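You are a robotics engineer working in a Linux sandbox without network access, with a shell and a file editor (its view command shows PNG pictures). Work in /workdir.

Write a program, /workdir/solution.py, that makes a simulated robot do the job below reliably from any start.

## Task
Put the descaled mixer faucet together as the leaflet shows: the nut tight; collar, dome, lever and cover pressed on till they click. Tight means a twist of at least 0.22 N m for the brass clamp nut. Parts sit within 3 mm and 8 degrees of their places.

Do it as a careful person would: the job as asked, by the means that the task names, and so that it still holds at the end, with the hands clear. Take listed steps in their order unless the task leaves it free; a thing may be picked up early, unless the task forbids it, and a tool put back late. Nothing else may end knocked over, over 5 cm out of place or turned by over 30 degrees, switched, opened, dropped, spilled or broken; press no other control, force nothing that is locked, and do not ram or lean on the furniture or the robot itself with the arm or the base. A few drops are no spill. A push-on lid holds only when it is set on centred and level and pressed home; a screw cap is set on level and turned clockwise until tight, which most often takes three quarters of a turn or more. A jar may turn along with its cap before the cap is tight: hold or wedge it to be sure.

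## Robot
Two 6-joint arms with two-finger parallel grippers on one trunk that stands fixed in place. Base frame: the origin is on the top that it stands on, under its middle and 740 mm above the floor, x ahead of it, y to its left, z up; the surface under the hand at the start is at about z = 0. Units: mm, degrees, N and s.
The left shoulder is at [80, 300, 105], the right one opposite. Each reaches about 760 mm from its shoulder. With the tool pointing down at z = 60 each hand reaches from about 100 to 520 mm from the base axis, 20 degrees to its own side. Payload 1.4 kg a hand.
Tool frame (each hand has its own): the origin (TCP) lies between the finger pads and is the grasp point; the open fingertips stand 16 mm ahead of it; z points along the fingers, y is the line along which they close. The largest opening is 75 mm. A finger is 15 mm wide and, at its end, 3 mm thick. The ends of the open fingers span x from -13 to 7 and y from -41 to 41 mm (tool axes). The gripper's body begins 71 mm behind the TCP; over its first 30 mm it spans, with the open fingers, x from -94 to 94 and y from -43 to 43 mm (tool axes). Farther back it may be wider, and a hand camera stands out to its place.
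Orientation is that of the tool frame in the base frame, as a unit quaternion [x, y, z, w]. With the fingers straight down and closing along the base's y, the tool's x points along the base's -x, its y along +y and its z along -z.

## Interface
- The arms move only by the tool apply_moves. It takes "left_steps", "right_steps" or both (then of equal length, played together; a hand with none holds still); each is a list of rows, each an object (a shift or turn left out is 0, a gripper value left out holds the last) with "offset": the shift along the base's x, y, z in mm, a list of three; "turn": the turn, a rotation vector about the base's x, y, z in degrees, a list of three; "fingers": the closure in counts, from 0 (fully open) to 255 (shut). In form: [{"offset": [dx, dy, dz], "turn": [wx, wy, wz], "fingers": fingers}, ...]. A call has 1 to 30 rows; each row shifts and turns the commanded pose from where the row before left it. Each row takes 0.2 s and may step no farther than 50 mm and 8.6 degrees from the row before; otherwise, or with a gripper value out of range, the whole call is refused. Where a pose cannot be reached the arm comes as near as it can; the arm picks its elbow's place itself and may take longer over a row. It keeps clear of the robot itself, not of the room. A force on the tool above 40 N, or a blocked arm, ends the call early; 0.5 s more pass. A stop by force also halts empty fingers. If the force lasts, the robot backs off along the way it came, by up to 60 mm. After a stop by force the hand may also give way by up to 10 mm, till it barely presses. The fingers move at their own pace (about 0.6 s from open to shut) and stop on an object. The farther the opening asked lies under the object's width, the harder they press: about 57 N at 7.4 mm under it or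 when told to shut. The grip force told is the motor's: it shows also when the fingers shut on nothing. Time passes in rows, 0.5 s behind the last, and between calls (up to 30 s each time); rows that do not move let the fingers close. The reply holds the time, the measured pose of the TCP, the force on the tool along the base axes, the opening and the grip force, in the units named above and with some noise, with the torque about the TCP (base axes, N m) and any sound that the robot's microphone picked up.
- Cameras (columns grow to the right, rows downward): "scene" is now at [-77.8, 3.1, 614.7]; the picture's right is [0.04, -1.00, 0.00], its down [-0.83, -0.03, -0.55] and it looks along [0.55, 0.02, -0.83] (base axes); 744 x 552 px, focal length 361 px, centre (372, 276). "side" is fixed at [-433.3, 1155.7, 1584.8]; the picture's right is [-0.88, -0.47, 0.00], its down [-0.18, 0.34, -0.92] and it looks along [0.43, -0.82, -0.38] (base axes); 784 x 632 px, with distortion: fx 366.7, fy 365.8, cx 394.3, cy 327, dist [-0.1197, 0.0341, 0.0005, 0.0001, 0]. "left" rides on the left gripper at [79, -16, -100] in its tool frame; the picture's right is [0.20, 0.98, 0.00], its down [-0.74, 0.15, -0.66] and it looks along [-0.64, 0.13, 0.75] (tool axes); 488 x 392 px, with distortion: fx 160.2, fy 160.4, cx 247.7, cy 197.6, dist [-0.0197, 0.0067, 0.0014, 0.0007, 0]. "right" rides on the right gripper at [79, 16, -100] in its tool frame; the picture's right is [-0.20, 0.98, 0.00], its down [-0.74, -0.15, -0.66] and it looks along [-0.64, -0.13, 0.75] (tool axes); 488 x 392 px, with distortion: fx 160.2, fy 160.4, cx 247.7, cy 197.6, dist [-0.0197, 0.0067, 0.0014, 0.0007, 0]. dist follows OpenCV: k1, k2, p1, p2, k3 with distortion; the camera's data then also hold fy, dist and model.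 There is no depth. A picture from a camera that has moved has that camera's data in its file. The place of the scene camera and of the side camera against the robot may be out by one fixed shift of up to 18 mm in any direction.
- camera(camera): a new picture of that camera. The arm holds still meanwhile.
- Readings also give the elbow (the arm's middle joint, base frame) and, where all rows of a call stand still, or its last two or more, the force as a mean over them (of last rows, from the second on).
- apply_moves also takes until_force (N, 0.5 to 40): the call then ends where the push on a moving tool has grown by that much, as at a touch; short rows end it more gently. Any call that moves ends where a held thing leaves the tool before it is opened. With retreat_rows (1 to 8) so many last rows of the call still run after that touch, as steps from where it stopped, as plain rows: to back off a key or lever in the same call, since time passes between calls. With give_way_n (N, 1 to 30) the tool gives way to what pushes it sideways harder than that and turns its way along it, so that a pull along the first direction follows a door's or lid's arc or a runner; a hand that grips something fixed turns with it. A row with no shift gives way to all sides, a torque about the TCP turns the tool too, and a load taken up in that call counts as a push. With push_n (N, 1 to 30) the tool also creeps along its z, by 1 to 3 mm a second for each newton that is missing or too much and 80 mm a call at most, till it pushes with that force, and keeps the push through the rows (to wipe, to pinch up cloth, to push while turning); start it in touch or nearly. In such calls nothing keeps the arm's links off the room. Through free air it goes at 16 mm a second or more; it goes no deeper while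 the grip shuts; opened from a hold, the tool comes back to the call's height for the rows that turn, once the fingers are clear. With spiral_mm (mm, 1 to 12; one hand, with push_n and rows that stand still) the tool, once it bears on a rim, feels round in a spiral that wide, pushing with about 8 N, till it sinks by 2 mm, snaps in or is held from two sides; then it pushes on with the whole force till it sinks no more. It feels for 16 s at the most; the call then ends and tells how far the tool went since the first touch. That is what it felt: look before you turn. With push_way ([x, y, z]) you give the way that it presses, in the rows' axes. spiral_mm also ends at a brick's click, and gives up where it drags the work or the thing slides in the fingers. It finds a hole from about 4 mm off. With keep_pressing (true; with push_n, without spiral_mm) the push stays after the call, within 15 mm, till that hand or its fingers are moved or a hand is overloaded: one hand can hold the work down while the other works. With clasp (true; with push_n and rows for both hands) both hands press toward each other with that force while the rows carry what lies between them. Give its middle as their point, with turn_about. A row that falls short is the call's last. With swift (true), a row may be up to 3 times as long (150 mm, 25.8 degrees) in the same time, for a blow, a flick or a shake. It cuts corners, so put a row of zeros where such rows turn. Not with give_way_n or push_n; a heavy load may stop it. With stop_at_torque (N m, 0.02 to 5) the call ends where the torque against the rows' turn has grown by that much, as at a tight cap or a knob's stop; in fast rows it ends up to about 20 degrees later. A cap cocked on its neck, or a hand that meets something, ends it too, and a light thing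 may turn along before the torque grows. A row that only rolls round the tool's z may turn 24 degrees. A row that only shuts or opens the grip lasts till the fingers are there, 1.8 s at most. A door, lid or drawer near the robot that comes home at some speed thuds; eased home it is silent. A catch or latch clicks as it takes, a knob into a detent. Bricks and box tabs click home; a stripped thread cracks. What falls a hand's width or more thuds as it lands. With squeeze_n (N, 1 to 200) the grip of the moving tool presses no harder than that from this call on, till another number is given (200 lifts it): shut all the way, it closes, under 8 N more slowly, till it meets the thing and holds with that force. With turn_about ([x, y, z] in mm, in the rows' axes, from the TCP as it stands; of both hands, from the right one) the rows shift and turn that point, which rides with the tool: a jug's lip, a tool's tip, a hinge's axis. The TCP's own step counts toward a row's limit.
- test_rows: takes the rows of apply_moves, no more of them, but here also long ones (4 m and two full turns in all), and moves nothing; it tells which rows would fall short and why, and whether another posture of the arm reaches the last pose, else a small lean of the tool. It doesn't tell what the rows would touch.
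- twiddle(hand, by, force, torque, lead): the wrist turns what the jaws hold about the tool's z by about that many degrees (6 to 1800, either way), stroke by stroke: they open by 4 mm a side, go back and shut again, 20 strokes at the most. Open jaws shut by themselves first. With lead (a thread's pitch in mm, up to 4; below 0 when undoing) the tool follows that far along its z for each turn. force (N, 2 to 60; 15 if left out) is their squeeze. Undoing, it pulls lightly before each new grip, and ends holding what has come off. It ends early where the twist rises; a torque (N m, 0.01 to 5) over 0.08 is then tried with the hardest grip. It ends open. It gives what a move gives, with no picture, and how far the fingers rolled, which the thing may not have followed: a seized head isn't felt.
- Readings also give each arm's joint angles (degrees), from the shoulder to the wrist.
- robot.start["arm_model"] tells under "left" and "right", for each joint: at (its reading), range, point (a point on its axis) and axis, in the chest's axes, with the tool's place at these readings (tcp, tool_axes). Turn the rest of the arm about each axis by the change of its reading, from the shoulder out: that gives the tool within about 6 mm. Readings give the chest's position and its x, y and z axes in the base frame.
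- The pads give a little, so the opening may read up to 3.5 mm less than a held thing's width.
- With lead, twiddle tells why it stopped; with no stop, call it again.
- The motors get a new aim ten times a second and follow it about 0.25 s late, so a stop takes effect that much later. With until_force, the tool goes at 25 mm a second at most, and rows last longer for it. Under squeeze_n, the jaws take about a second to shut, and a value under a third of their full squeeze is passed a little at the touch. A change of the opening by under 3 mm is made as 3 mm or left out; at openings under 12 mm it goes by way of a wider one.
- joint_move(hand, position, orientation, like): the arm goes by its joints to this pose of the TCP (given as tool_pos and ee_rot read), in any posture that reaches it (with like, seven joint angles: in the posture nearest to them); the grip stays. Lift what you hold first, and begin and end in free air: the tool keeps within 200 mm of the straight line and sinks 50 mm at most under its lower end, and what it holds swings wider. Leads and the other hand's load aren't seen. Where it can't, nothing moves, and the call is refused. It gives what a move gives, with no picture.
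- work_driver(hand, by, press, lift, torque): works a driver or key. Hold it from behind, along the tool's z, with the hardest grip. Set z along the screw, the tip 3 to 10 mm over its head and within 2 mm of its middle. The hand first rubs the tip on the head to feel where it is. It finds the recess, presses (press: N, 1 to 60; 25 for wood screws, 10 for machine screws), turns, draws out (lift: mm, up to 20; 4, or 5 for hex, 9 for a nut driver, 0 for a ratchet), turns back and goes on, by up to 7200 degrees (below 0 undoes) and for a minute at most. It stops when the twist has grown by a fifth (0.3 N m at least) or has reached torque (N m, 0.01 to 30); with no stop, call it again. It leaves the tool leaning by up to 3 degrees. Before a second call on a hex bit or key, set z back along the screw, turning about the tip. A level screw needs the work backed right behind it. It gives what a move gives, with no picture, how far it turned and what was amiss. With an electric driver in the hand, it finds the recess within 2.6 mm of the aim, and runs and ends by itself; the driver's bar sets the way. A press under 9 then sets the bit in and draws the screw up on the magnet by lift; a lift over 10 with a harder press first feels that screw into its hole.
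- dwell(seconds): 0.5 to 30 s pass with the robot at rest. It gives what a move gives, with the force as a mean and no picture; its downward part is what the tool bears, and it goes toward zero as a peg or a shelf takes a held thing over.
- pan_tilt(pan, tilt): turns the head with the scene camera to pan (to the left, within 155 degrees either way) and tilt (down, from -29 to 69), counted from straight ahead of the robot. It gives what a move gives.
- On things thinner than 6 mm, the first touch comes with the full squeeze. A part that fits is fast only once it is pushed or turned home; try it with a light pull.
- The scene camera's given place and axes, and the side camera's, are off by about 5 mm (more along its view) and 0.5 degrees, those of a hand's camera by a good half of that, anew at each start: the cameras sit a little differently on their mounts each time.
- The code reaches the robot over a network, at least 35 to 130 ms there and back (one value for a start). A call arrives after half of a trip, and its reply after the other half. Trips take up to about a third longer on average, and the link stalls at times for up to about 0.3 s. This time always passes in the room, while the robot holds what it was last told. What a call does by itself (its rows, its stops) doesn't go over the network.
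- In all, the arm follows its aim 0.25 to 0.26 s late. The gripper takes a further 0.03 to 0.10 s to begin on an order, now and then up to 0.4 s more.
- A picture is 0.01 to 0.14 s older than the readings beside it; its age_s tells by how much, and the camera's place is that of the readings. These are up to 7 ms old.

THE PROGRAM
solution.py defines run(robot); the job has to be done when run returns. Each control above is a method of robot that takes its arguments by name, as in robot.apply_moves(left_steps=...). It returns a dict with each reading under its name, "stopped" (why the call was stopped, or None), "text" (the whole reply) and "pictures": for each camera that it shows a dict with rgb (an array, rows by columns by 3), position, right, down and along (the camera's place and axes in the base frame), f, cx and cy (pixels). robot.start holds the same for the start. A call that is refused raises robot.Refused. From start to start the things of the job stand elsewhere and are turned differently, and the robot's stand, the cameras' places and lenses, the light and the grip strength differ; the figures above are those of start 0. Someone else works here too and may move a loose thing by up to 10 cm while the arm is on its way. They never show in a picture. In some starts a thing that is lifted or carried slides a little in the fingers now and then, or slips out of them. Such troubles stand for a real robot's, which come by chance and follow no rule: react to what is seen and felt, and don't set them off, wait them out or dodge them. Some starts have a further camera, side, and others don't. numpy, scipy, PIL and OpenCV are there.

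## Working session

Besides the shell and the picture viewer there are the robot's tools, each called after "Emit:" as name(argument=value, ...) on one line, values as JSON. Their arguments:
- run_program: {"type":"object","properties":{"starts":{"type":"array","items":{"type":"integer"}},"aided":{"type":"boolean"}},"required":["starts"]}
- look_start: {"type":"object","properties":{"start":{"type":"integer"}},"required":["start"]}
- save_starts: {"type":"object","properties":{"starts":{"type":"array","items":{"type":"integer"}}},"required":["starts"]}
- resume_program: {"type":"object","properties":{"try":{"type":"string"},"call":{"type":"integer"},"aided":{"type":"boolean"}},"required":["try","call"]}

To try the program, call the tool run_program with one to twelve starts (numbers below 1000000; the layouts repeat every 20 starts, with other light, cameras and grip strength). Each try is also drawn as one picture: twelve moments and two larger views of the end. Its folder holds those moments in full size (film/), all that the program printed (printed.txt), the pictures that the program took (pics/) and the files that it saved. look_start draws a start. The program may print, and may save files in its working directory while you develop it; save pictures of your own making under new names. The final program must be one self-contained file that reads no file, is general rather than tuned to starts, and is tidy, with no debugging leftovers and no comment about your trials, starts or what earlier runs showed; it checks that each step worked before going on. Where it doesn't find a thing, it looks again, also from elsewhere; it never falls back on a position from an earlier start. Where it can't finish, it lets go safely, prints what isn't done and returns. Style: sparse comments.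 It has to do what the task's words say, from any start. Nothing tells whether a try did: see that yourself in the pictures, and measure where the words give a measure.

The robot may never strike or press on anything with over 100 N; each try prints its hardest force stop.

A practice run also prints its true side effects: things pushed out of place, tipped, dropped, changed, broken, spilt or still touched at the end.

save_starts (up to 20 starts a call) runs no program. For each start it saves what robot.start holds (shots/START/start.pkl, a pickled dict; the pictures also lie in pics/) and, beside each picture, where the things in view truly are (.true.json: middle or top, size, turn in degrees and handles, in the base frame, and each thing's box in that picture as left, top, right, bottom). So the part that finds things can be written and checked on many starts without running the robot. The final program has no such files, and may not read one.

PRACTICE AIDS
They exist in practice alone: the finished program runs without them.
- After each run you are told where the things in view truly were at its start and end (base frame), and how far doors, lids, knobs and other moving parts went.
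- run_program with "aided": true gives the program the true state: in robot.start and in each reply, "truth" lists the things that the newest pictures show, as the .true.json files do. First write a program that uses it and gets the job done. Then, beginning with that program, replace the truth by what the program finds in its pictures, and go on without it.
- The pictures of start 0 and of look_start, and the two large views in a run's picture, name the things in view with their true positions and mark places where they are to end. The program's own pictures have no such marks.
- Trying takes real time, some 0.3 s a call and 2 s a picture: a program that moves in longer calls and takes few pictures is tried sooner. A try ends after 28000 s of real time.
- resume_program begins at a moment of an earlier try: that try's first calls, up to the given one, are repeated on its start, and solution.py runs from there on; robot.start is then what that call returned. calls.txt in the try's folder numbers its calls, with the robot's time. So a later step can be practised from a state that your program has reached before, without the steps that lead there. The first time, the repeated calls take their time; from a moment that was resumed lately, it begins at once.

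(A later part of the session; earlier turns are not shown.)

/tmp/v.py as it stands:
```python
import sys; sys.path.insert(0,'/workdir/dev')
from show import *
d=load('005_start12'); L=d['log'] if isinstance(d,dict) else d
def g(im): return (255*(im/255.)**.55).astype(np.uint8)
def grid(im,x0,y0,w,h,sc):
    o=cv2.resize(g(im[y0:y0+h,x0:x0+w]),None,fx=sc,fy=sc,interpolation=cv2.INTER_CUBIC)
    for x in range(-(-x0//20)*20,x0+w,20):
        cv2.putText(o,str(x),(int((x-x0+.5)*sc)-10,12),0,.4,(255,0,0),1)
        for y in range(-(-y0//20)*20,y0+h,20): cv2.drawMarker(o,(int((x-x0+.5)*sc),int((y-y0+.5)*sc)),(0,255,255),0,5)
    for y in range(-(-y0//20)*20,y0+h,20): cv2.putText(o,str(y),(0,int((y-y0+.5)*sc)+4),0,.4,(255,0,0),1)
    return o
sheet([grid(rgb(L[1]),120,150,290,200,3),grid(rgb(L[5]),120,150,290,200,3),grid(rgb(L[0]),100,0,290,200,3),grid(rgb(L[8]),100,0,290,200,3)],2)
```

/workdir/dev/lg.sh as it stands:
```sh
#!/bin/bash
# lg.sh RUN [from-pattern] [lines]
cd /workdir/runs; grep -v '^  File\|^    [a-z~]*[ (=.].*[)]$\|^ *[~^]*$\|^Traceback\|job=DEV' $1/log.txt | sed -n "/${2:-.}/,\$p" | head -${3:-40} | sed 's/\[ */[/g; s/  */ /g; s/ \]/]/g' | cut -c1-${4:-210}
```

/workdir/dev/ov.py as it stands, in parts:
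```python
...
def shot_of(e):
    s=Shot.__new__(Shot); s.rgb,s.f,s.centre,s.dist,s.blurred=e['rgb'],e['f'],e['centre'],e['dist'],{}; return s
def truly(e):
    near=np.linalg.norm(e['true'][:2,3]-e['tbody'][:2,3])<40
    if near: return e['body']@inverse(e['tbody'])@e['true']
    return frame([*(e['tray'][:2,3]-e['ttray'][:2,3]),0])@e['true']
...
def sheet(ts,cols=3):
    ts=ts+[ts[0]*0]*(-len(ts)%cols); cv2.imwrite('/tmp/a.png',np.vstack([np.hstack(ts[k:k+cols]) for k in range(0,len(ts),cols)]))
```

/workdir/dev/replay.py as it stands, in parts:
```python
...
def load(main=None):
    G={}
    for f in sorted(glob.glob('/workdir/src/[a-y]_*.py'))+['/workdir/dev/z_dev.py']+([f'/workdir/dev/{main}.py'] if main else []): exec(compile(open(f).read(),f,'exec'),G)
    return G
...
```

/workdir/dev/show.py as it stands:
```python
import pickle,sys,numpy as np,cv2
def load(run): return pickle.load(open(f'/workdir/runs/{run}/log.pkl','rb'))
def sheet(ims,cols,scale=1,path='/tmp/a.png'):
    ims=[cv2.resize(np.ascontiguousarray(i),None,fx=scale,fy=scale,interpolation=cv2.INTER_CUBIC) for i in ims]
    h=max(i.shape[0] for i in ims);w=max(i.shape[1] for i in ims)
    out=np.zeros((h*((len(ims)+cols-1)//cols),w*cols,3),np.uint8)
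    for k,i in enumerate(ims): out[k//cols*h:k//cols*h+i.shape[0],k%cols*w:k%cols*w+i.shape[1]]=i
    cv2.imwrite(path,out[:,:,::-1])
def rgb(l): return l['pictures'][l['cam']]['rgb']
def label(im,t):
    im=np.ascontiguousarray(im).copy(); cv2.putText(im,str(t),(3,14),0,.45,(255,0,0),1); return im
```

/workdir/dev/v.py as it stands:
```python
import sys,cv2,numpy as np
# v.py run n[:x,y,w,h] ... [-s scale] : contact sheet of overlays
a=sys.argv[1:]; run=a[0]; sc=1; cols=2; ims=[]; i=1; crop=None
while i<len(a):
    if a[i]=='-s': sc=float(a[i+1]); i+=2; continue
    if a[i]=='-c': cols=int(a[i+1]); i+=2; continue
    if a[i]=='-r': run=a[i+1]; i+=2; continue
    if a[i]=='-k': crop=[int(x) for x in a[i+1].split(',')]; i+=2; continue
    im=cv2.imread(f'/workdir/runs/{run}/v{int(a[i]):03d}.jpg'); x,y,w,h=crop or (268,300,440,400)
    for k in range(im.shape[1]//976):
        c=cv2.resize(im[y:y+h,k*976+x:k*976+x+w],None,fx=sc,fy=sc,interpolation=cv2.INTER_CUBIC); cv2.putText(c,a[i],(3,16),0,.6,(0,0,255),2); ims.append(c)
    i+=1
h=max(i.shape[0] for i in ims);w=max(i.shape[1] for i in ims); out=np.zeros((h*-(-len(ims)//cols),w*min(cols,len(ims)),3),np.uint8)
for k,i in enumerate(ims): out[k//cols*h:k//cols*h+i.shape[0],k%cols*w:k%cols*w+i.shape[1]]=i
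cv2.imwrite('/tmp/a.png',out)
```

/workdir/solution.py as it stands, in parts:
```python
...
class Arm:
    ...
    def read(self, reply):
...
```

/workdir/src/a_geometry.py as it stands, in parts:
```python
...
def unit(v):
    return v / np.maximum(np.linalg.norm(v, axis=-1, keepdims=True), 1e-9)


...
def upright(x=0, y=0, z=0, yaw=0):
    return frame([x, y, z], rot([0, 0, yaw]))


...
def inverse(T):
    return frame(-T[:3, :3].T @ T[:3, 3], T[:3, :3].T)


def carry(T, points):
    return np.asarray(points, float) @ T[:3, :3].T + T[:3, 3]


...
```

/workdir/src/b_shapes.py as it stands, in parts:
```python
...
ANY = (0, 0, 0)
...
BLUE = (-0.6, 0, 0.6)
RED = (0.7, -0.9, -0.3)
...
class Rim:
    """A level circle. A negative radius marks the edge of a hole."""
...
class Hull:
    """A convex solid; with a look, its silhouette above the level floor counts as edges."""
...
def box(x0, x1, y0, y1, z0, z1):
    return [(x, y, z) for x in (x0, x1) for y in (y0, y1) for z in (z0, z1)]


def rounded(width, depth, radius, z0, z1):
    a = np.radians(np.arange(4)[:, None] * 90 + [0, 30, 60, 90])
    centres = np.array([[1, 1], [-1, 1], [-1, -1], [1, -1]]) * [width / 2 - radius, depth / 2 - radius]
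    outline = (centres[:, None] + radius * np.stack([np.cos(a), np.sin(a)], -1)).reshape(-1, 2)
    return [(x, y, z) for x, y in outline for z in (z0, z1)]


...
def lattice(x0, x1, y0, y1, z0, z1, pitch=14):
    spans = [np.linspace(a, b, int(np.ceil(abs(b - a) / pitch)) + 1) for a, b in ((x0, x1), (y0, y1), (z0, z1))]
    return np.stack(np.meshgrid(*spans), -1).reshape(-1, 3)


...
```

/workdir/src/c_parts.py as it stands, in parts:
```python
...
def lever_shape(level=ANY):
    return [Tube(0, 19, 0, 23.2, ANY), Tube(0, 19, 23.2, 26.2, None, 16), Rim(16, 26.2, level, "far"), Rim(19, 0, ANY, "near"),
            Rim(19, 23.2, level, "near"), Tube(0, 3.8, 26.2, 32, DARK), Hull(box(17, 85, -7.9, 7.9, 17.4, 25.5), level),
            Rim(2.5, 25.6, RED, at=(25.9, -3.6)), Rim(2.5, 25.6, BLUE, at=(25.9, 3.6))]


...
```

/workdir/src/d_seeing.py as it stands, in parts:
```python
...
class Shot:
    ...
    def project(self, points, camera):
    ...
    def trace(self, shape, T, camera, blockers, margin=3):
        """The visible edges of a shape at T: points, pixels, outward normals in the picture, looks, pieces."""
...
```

```bash
cd /workdir/dev && python v.py 024_start0 -c 2 -s 1.8 -k 268,330,440,330 5 && cat dbg2.py ov.py
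```

```text
"""dbg2.py MAIN RUN out.pkl : replays and stores each noted shot with camera pose, part estimate, truth and body."""
import sys,os,pickle,numpy as np
from replay import *
G=load(sys.argv[1]); run=sys.argv[2]; D=G['DEV']; note=G['note']; out=[]
def spy(tag,part=None,shots=None,**kw):
    note(tag,part,shots,**kw); job=D['job']
    if part is not None and shots:
        t=G['true_of'](part); b=D['truth']['faucet body'][0]; tray=D['truth'][part.kind.tray+' tray'][0]
        for x in shots: out.append(dict(n=D['n'],tag=tag,name=part.name,rgb=x.rgb,f=x.f,centre=x.centre,dist=x.dist,cam=x.camera.pose(),est=part.pose(),true=G['truth_pose'](t),tilt=t['tilt'],body=job.body.pose(),tbody=G['truth_pose'](b),tray=job.trays[part.kind.tray].pose(),ttray=G['truth_pose'](tray),tool=x.camera.parent.pose()))
G['note']=spy
d=f'/workdir/runs/re_{run}'; os.makedirs(d,exist_ok=True); os.chdir(d); G['run'](Replay(run)); pickle.dump(out,open(sys.argv[3],'wb'))
import sys,pickle,cv2,numpy as np
from replay import load
G=load(); globals().update(G)
def shot_of(e):
    s=Shot.__new__(Shot); s.rgb,s.f,s.centre,s.dist,s.blurred=e['rgb'],e['f'],e['centre'],e['dist'],{}; return s
def truly(e):
    near=np.linalg.norm(e['true'][:2,3]-e['tbody'][:2,3])<40
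    if near: return e['body']@inverse(e['tbody'])@e['true']
    return frame([*(e['tray'][:2,3]-e['ttray'][:2,3]),0])@e['true']
def tile(e,shape,T,half=42,sc=6,z=15):
    s=shot_of(e); c=s.project(carry(T,[0,0,z]),e['cam']).round().astype(int); x0,y0=c-half
    im=cv2.copyMakeBorder((255*(e['rgb']/255.)**.8).astype(np.uint8),99,99,99,99,0)[y0+99:y0+99+2*half,x0+99:x0+99+2*half]
    im=cv2.resize(im,None,fx=sc,fy=sc,interpolation=cv2.INTER_CUBIC)
    for u in np.round((s.trace(shape,T,e['cam'],[(shape,inverse(T))])[1]-[x0,y0]+.5)*sc-.5).astype(int): cv2.circle(im,(int(u[0]),int(u[1])),1,(0,255,0),-1)
    return im[::-1,::-1,::-1]
def sheet(ts,cols=3):
    ts=ts+[ts[0]*0]*(-len(ts)%cols); cv2.imwrite('/tmp/a.png',np.vstack([np.hstack(ts[k:k+cols]) for k in range(0,len(ts),cols)]))
```

View /tmp/a.png

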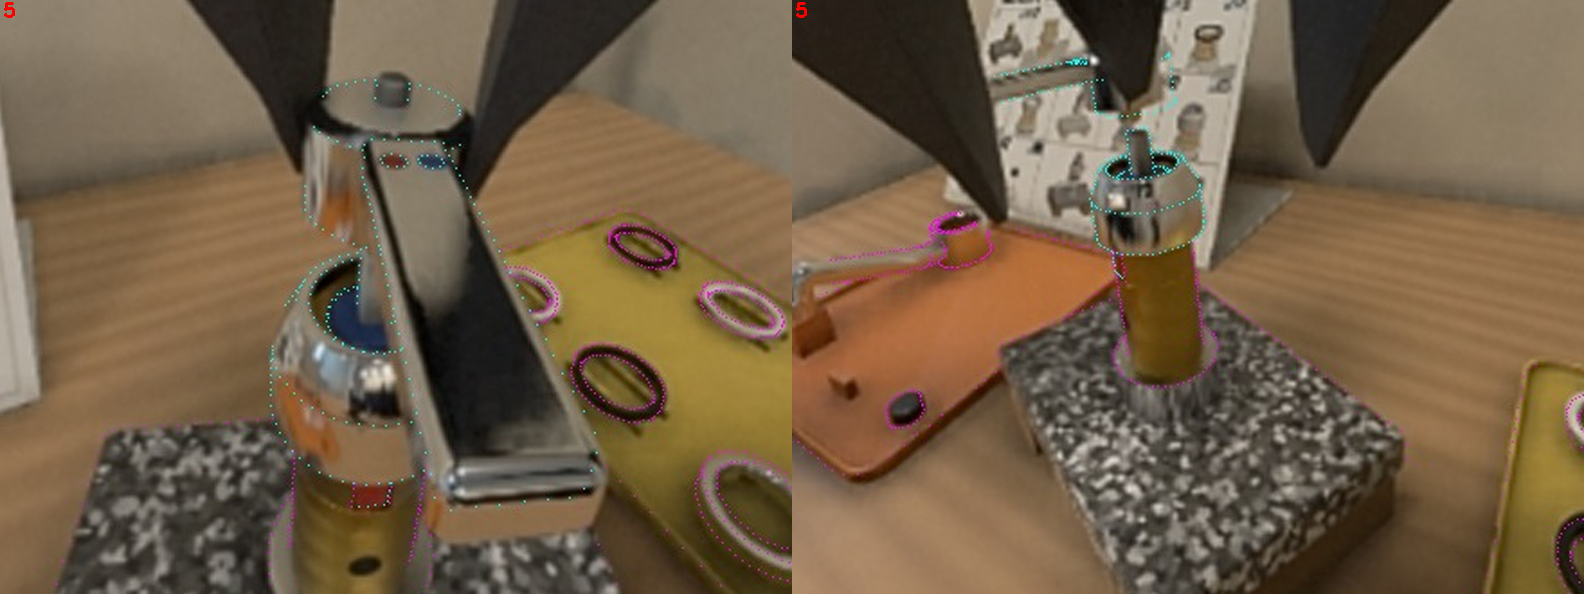

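```bash
cd /workdir/dev && export OMP_NUM_THREADS=1 OPENBLAS_NUM_THREADS=1 && ls /tmp/*.pkl; python - <<'E'
from ov import *
import glob
for f in glob.glob('/tmp/*.pkl'):
    try:
        L=pickle.load(open(f,'rb')); print(f,[(e['n'],e['tag'],e['name'][:4]) for e in L][:30])
    except Exception as e: print(f,'x')
E
```

```text
/tmp/s23.pkl
/tmp/s24.pkl
/tmp/s23.pkl [(1, 'released', 'nut'), (1, 'released', 'nut'), (2, 'approach', 'dome'), (3, 'approach', 'dome'), (4, 'lifted', 'dome'), (5, 'align', 'dome'), (5, 'align', 'dome'), (6, 'align', 'dome'), (6, 'align', 'dome'), (7, 'on', 'dome'), (7, 'on', 'dome'), (8, 'pressed', 'dome'), (8, 'pressed', 'dome'), (9, 'released', 'dome'), (9, 'released', 'dome'), (10, 'approach', 'leve'), (11, 'approach', 'leve'), (12, 'lifted', 'leve'), (13, 'align', 'leve'), (13, 'align', 'leve'), (14, 'align', 'leve'), (14, 'align', 'leve'), (15, 'on', 'leve'), (15, 'on', 'leve'), (16, 'pressed', 'leve'), (16, 'pressed', 'leve'), (17, 'released', 'leve'), (17, 'released', 'leve'), (18, 'approach', 'cove'), (19, 'approach', 'cove')]
/tmp/s24.pkl [(1, 'approach', 'leve'), (2, 'approach', 'leve'), (3, 'lifted', 'leve'), (4, 'align', 'leve'), (4, 'align', 'leve'), (5, 'align', 'leve'), (5, 'align', 'leve')]
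```

```bash
cd /workdir/dev && export OMP_NUM_THREADS=1 OPENBLAS_NUM_THREADS=1 && python - <<'E'
from ov import *
L=pickle.load(open('/tmp/s24.pkl','rb'))
def tl(e,T,half=80,sc=4,c=(30,0,15)):
    s=shot_of(e); c=s.project(carry(T,c),e['cam']).round().astype(int); x0,y0=c-half
    im=cv2.copyMakeBorder((255*(e['rgb']/255.)**.8).astype(np.uint8),99,99,99,99,0)[y0+99:y0+99+2*half,x0+99:x0+99+2*half]
    im=cv2.resize(im,None,fx=sc,fy=sc,interpolation=cv2.INTER_CUBIC); shape=lever_shape()
    for u in np.round((s.trace(shape,T,e['cam'],[(shape,inverse(T))])[1]-[x0,y0]+.5)*sc-.5).astype(int): cv2.circle(im,(int(u[0]),int(u[1])),1,(0,255,0),-1)
    return im[::-1,::-1,::-1]
sheet([tl(L[1],L[1]['est'],c=(45,0,15)),tl(L[5],truly(L[5]),c=(55,0,15))],2)
E
```

```text
(no output)
```

View /tmp/a.png

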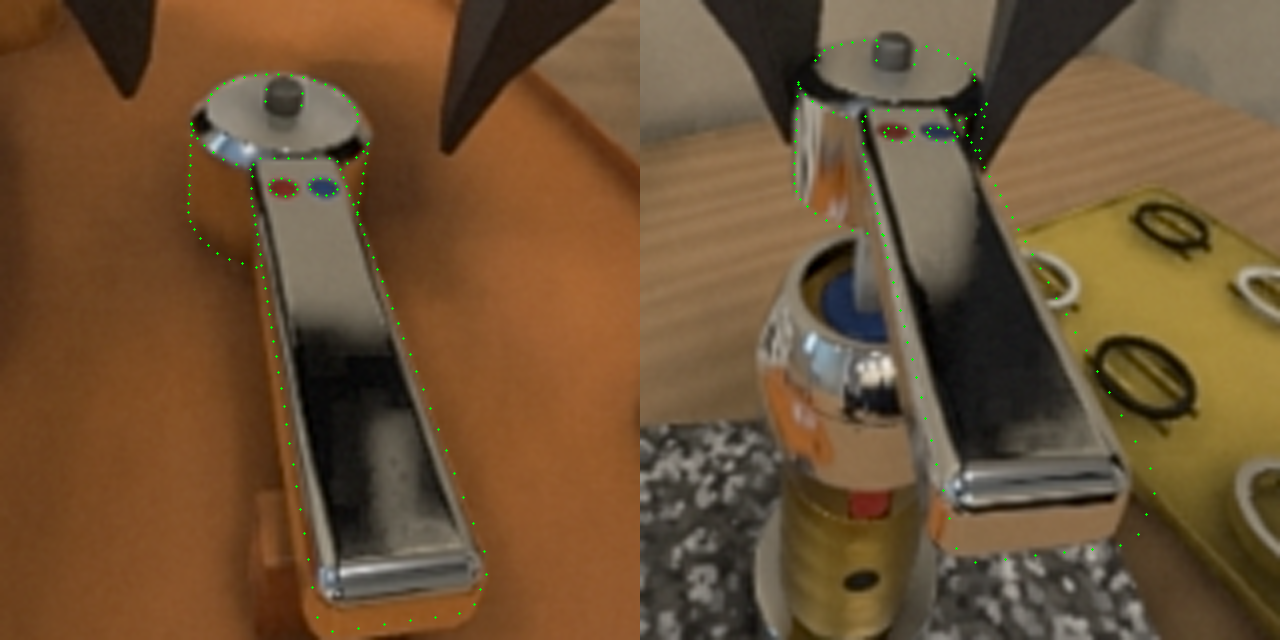

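```bash
cd /workdir/dev && export OMP_NUM_THREADS=1 OPENBLAS_NUM_THREADS=1 && cat > t14.py <<'E'
from ov import *
from scipy.optimize import minimize
L=pickle.load(open('/tmp/s24.pkl','rb'))+[e for e in pickle.load(open('/tmp/s23.pkl','rb')) if e['name']=='lever']
def bar(x0,x1,w,z0,z1,r):
    d=unit(np.array([p for p in lattice(-1,1,-1,1,-1,1,1) if abs(p).sum() in (1,2)]))
    return (np.array(box(x0,x1-r,r-w,w-r,z0+r,z1-r))[:,None]+r*d).reshape(-1,3)
def lever2(x1,w,z0,z1,r):
    s=lever_shape(); s[6]=Hull(bar(17,x1,w,z0,z1,r),ANY); return s
def tl(e,T,shape,half=80,sc=4,c=(45,0,15)):
    s=shot_of(e); c=s.project(carry(T,c),e['cam']).round().astype(int); x0,y0=c-half
    im=cv2.copyMakeBorder((255*(e['rgb']/255.)**.8).astype(np.uint8),99,99,99,99,0)[y0+99:y0+99+2*half,x0+99:x0+99+2*half]
    im=cv2.resize(im,None,fx=sc,fy=sc,interpolation=cv2.INTER_CUBIC)
    for u in np.round((s.trace(shape,T,e['cam'],[(shape,inverse(T))])[1]-[x0,y0]+.5)*sc-.5).astype(int): cv2.circle(im,(int(u[0]),int(u[1])),1,(0,255,0),-1)
    return im[::-1,::-1,::-1]
if __name__=='__main__':
    print([(k,e['tag'],e['n']) for k,e in enumerate(L)])
    sh=lever2(85,8,16,26,2.5)
    rel=[e for e in L if e['tag']=='released']
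    sheet([tl(L[1],L[1]['est'],sh),tl(L[5],truly(L[5]),sh,c=(55,0,15))]+[tl(e,e['body']@upright(z=183),sh,40,8) for e in rel],2)
E
python t14.py
```

```text
[(0, 'approach', 1), (1, 'approach', 2), (2, 'lifted', 3), (3, 'align', 4), (4, 'align', 4), (5, 'align', 5), (6, 'align', 5), (7, 'approach', 10), (8, 'approach', 11), (9, 'lifted', 12), (10, 'align', 13), (11, 'align', 13), (12, 'align', 14), (13, 'align', 14), (14, 'on', 15), (15, 'on', 15), (16, 'pressed', 16), (17, 'pressed', 16), (18, 'released', 17), (19, 'released', 17)]
```

View /tmp/a.png

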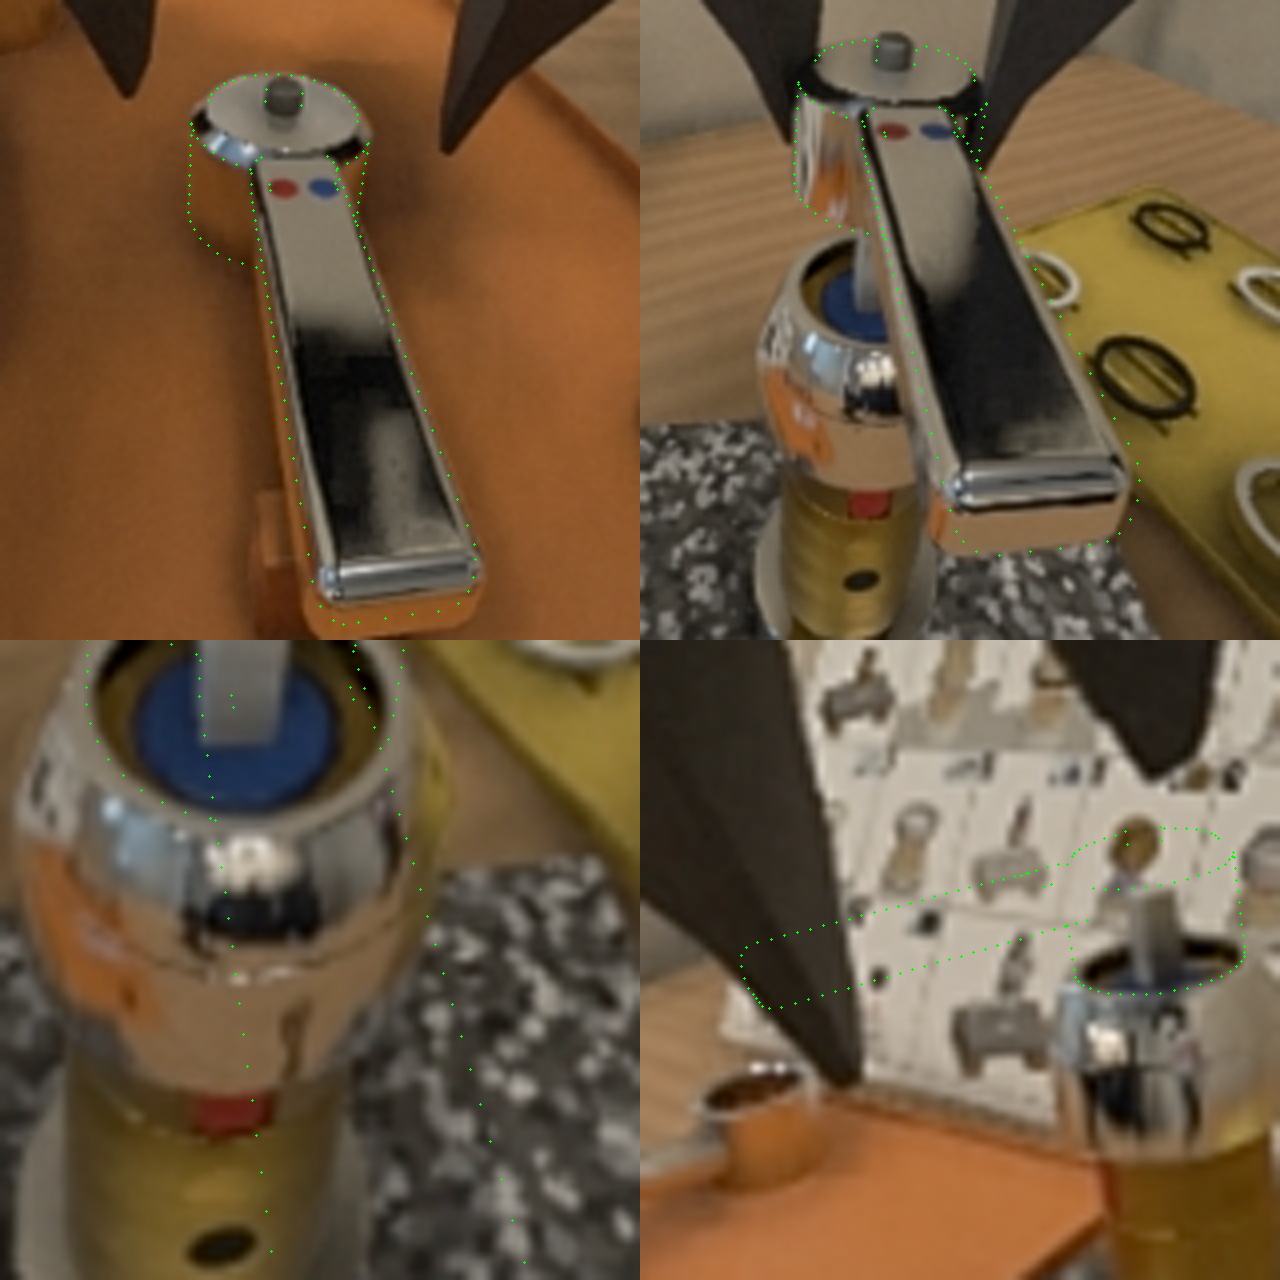

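```bash
cd /workdir && export OMP_NUM_THREADS=1 OPENBLAS_NUM_THREADS=1 && python - <<'E'
import re
p='src/b_shapes.py'; s=open(p).read()
s=s.replace('''def rounded(width''','''def bevelled(x0, x1, y0, y1, z0, z1, bevel):
    inward = bevel * np.array([1, -1])
    return [corner for k in range(3) for corner in box(*np.ravel([[x0, x1], [y0, y1], [z0, z1]] + np.outer(np.arange(3) != k, inward)))]


def rounded(width''')
open(p,'w').write(s)
p='src/c_parts.py'; s=open(p).read()
s=s.replace("Hull(box(17, 85, -7.9, 7.9, 17.4, 25.5), level)","Hull(bevelled(17, 85, -7.9, 7.9, 16, 25.9, 1.6), level)").replace("Rim(2.5, 25.6, RED, at=(25.9, -3.6)), Rim(2.5, 25.6, BLUE, at=(25.9, 3.6))","Rim(2.5, 26.1, RED, at=(26, -3.6)), Rim(2.5, 26.1, BLUE, at=(26, 3.6))")
open(p,'w').write(s)
E
cat dev/main2.py dev/main3.py dev/main4.py; cat runs/024_start0/solution.py 2>/dev/null | tail -30; ls runs/024_start0 | head -50 | tr '\n' ' '
```

```text
def main(job):
    arm=job.arms[1]; arm.move(leaning([335,11,220],-47,30)); arm.move(leaning([335,11,235],-42,33)); rec=[]
    def go(dq,rest):
        arm.command_joints([arm.command+dq],rest=rest); rec.append((arm.command.copy(),arm.links.q.copy(),np.array(arm.reply['left_joint angles'])[JOINTS]))
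    go(np.full(6,3.),5); go(0*arm.command,5)
    w=np.array([1.1,2.6,2.3,2.4,1.5,1.4])
    for s in (-1,1):
        go(s*0.7*w,2)
        for k in range(14): go(s*np.array([.08,.12,.12,.15,.12,.12]),2)
        go(0*w,2); go(0*w,10)
    pickle.dump(rec,open('steps.pkl','wb'))
def main(job):
    job.survey()
RESUME=('023_start0/ck_8.pkl',373)
def main(job):
    p=job.parts[9]; arm,heading=job.pick(p); job.travel(arm,job.target(arm,p,p.kind.hover,heading)); job.align(arm,p,heading,(12,6))
    return job
def run(robot):
    DEV['log']=open('log.txt','w'); rec=Recorder(robot)
    try:
        DEV['start']=dict(robot.start); RES=globals().get('RESUME')
        if RES: DEV['base']=RES[1]
        job=DEV['job']=resume(rec,RES[0]) if RES else Job(rec); main(job)
    except Exception:
        say(traceback.format_exc()); print(traceback.format_exc()[-150:])
    say('wall',round(time.time()-DEV['t0']),'cpu',round(time.process_time()))
    pickle.dump((DEV['start'],DEV['calls']),open('calls.pkl','wb'))
RESUME=('023_start0/ck_8.pkl',373)
def down(job,arm,p,heading,lo):
    z=job.standing(p)[2,3]
    while z>lo:
        z-=3
        if job.lower(arm,p,heading,z)>z+5: break
    note('on',p,job.see_both(arm))
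    snap=job.press(arm,p,(5,10,15,20,25)); note('pressed',p,job.see_both(arm),snap=str(snap))
    p.kind=p.kind._replace(seat=job.standing(p)[2,3]); job.release(arm,p)
def main(job):
    p=job.parts[9]; arm,heading=job.pick(p); job.travel(arm,job.target(arm,p,p.kind.hover,heading)); job.align(arm,p,heading,(12,6)); checkpoint(job,'9a')
    for off in ((1.5,0),(-1.5,0),(0,1.5),(0,-1.5),(3,0),(0,-3),(0,0),(0,0),(1,1),(-1,-1)):
        at=lambda z:frame(job.body.pose()[:3,:3]@[*off,0])@job.target(arm,p,z,heading)
        arm.settle(at(203.5),0.5,3); note('over',p,off=off); arm.move(at(194),step=2,free=False); note('poke',p,[job.look(arm,[job.body])])
        if job.standing(p)[2,3]<197.5 and off[0]==off[1]: break
        arm.move(at(205),step=3,free=False)
    down(job,arm,p,heading,170); checkpoint(job,9)
    p=job.parts[10]; arm,heading=job.pick(p); job.travel(arm,job.target(arm,p,p.kind.hover,heading)); job.align(arm,p,heading,(12,6)); checkpoint(job,'10a')
    job.engage(arm,p,heading); down(job,arm,p,heading,p.kind.seat-12); checkpoint(job,10)
calls.pkl calls.txt ck_10.pkl ck_10a.pkl ck_9.pkl ck_9a.pkl film film.png log.txt pics printed.txt solution.py v001.jpg v002.jpg v003.jpg v004.jpg v005.jpg v006.jpg v007.jpg v008.jpg v009.jpg v010.jpg v011.jpg v012.jpg v013.jpg v014.jpg v015.jpg v016.jpg v017.jpg v018.jpg v019.jpg v020.jpg v021.jpg v022.jpg v023.jpg v024.jpg 
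```

```bash
cd /workdir && export OMP_NUM_THREADS=1 OPENBLAS_NUM_THREADS=1 && sed -n '/^RESUME/,$p' runs/024_start0/solution.py > dev/main24.py; sed -n '/^RESUME/,$p' runs/023_start0/solution.py > dev/main23.py; cd dev; (python replay.py main24 024_start0; python replay.py main23 023_start0) >/dev/null 2>&1; ./lg.sh re_024_start0 . 90 170 | grep "leve.*TRUE" | head -8; ./lg.sh re_023_start0 . 90 170 | grep "\] [a-z]* leve.*TRUE" | head -6
```

```text
[381] approach leve at [344. 251.4 3.9] t0.0 y178.7 TRUE [341 255 4] t0 y-180 | oran.73 leve.68 #1
[387] approach leve at [343.8 251.5 3.8] t0.0 y178.8 TRUE [341 255 4] t0 y-180 | oran.63 leve.65 #2
[395] lifted leve at [342.1 252.4 62.1] t0.6 y179.8 palm [0 0 0][0 -1 0] TRUE [338 256 62] t0 y-180 | leve.66 #3 opening=36.8
[399] align leve on [3.9 -4. 214.1] t1.3 y1.0 palm [0 0 0][0 -1 0] TRUE [5 -3 214] t0 y-0 | body.59 dome.63 leve.60 | body.74 dome.57 #4
[405] align leve on [2.8 -2.1 215.2] t1.6 y0.6 palm [0 0 0][0 -1 0] TRUE [4 -1 215] t0 y-0 | body.60 dome.60 leve.61 | body.74 dome.56 #5
[415] poke leve on [6.6 0.6 200.3] t2.0 y0.5 palm [0 0 0][0 -1 0] TRUE [8 0 199] t1 y-0 | body.64 dome.64 #6
[422] poke leve on [3. 1.9 200.2] t2.2 y0.2 palm [0 0 0][0 -1 0] TRUE [4 2 199] t1 y-1 | body.65 dome.62 #7
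[429] poke leve on [3.1 0.7 200.2] t2.2 y0.7 palm [0 0 0][0 -1 0] TRUE [4 1 199] t1 y-0 | body.65 dome.62 #8
[380] approach leve at [343.8 251.4 3.9] t0.0 y178.7 TRUE [341 255 4] t0 y-180 | oran.74 leve.71 #10
[386] approach leve at [343.7 251.5 3.8] t0.0 y178.7 TRUE [341 255 4] t0 y-180 | oran.62 leve.67 #11
[394] lifted leve at [346.8 251.5 69.7] t1.4 y-179.6 palm [0 0 0][0 -1 0] TRUE [343 256 69] t0 y-179 | leve.64 #12 opening=36.9
[398] align leve on [6.7 -5.9 212.9] t0.4 y0.6 palm [0 0 0][0 -1 0] TRUE [7 -6 212] t2 y-0 | body.62 dome.61 leve.62 | body.72 dome.56 #13
[404] align leve on [7.2 -1.9 209.5] t0.8 y0.7 palm [0 0 0][0 -1 0] TRUE [7 -1 208] t2 y-0 | body.62 dome.60 leve.61 | body.75 dome.57 #14
[417] on leve on [4.4 -0.6 200.] t0.9 y0.5 palm [0 0 0][0 -1 0] TRUE [5 0 200] t0 y-0 | body.63 dome.64 | body.73 dome.59 #15
```

```bash
cd /workdir; cat runs/0*/log.txt | grep "stopped:" | sed 's/[0-9.-]\+/N/g' | cut -c1-230 | sort | uniq -c | sort -rn | head -30; grep -h "" runs/018_start0/printed.txt | head; dev/lg.sh 017_start0 "plan" 34 190
```

```text
     80     apply_moves stopped: None | right joints allow a turn about the tool's z of: [N, N]
     51     apply_moves stopped: None | stops so far: N, the hardest at N N
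      8     apply_moves stopped: None | right hand out of reach, approached as far as the arm can: row N (row N: the arm would meet the robot's body; short by N mm and N degrees)
      6     apply_moves stopped: None | left joints allow a turn about the tool's z of: [N, N]
      6     apply_moves stopped: None | heard: snap
      3     apply_moves stopped: None | the left tool went since the first touch: [N, N, N]
      2     apply_moves stopped: None | right hand out of reach, approached as far as the arm can: row N (row N: the arm would meet the other arm; short by N mm and N degrees)
      1     apply_moves stopped: stopped in row N (right hand): the torque grew by the amount asked; the commanded pose is now the measured one | stopped in row N (right hand): the torque grew by the amount asked; the commanded pose is no
      1     apply_moves stopped: stopped in row N (right hand): the held thing left the tool; the commanded pose is now the measured one | stopped in row N (right hand): the held thing left the tool; the commanded pose is now the measured
      1     apply_moves stopped: stopped in row N (right hand): the force on the tool passed its limit at N N (the readings are from after the stop); the commanded pose is now the measured one | stops so far: N, the hardest at N N stopped
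      1     apply_moves stopped: stopped in row N (left hand): the force on the tool passed its limit at N N (the readings are from after the stop); the commanded pose is now the measured one | stops so far: N, the hardest at N N stopped 
      1     apply_moves stopped: stopped in row N (left hand): it sank and bears again, or is held from two sides; the commanded pose is now the measured one | the left tool went since the first touch: [N, N, N] stopped in row N (left han
      1     apply_moves stopped: None | right hand out of reach, approached as far as the arm can: row N (row N: joint N at its end (N is at the shoulder); short by N mm and N degrees)
      1     apply_moves stopped: None | heard: thud
```

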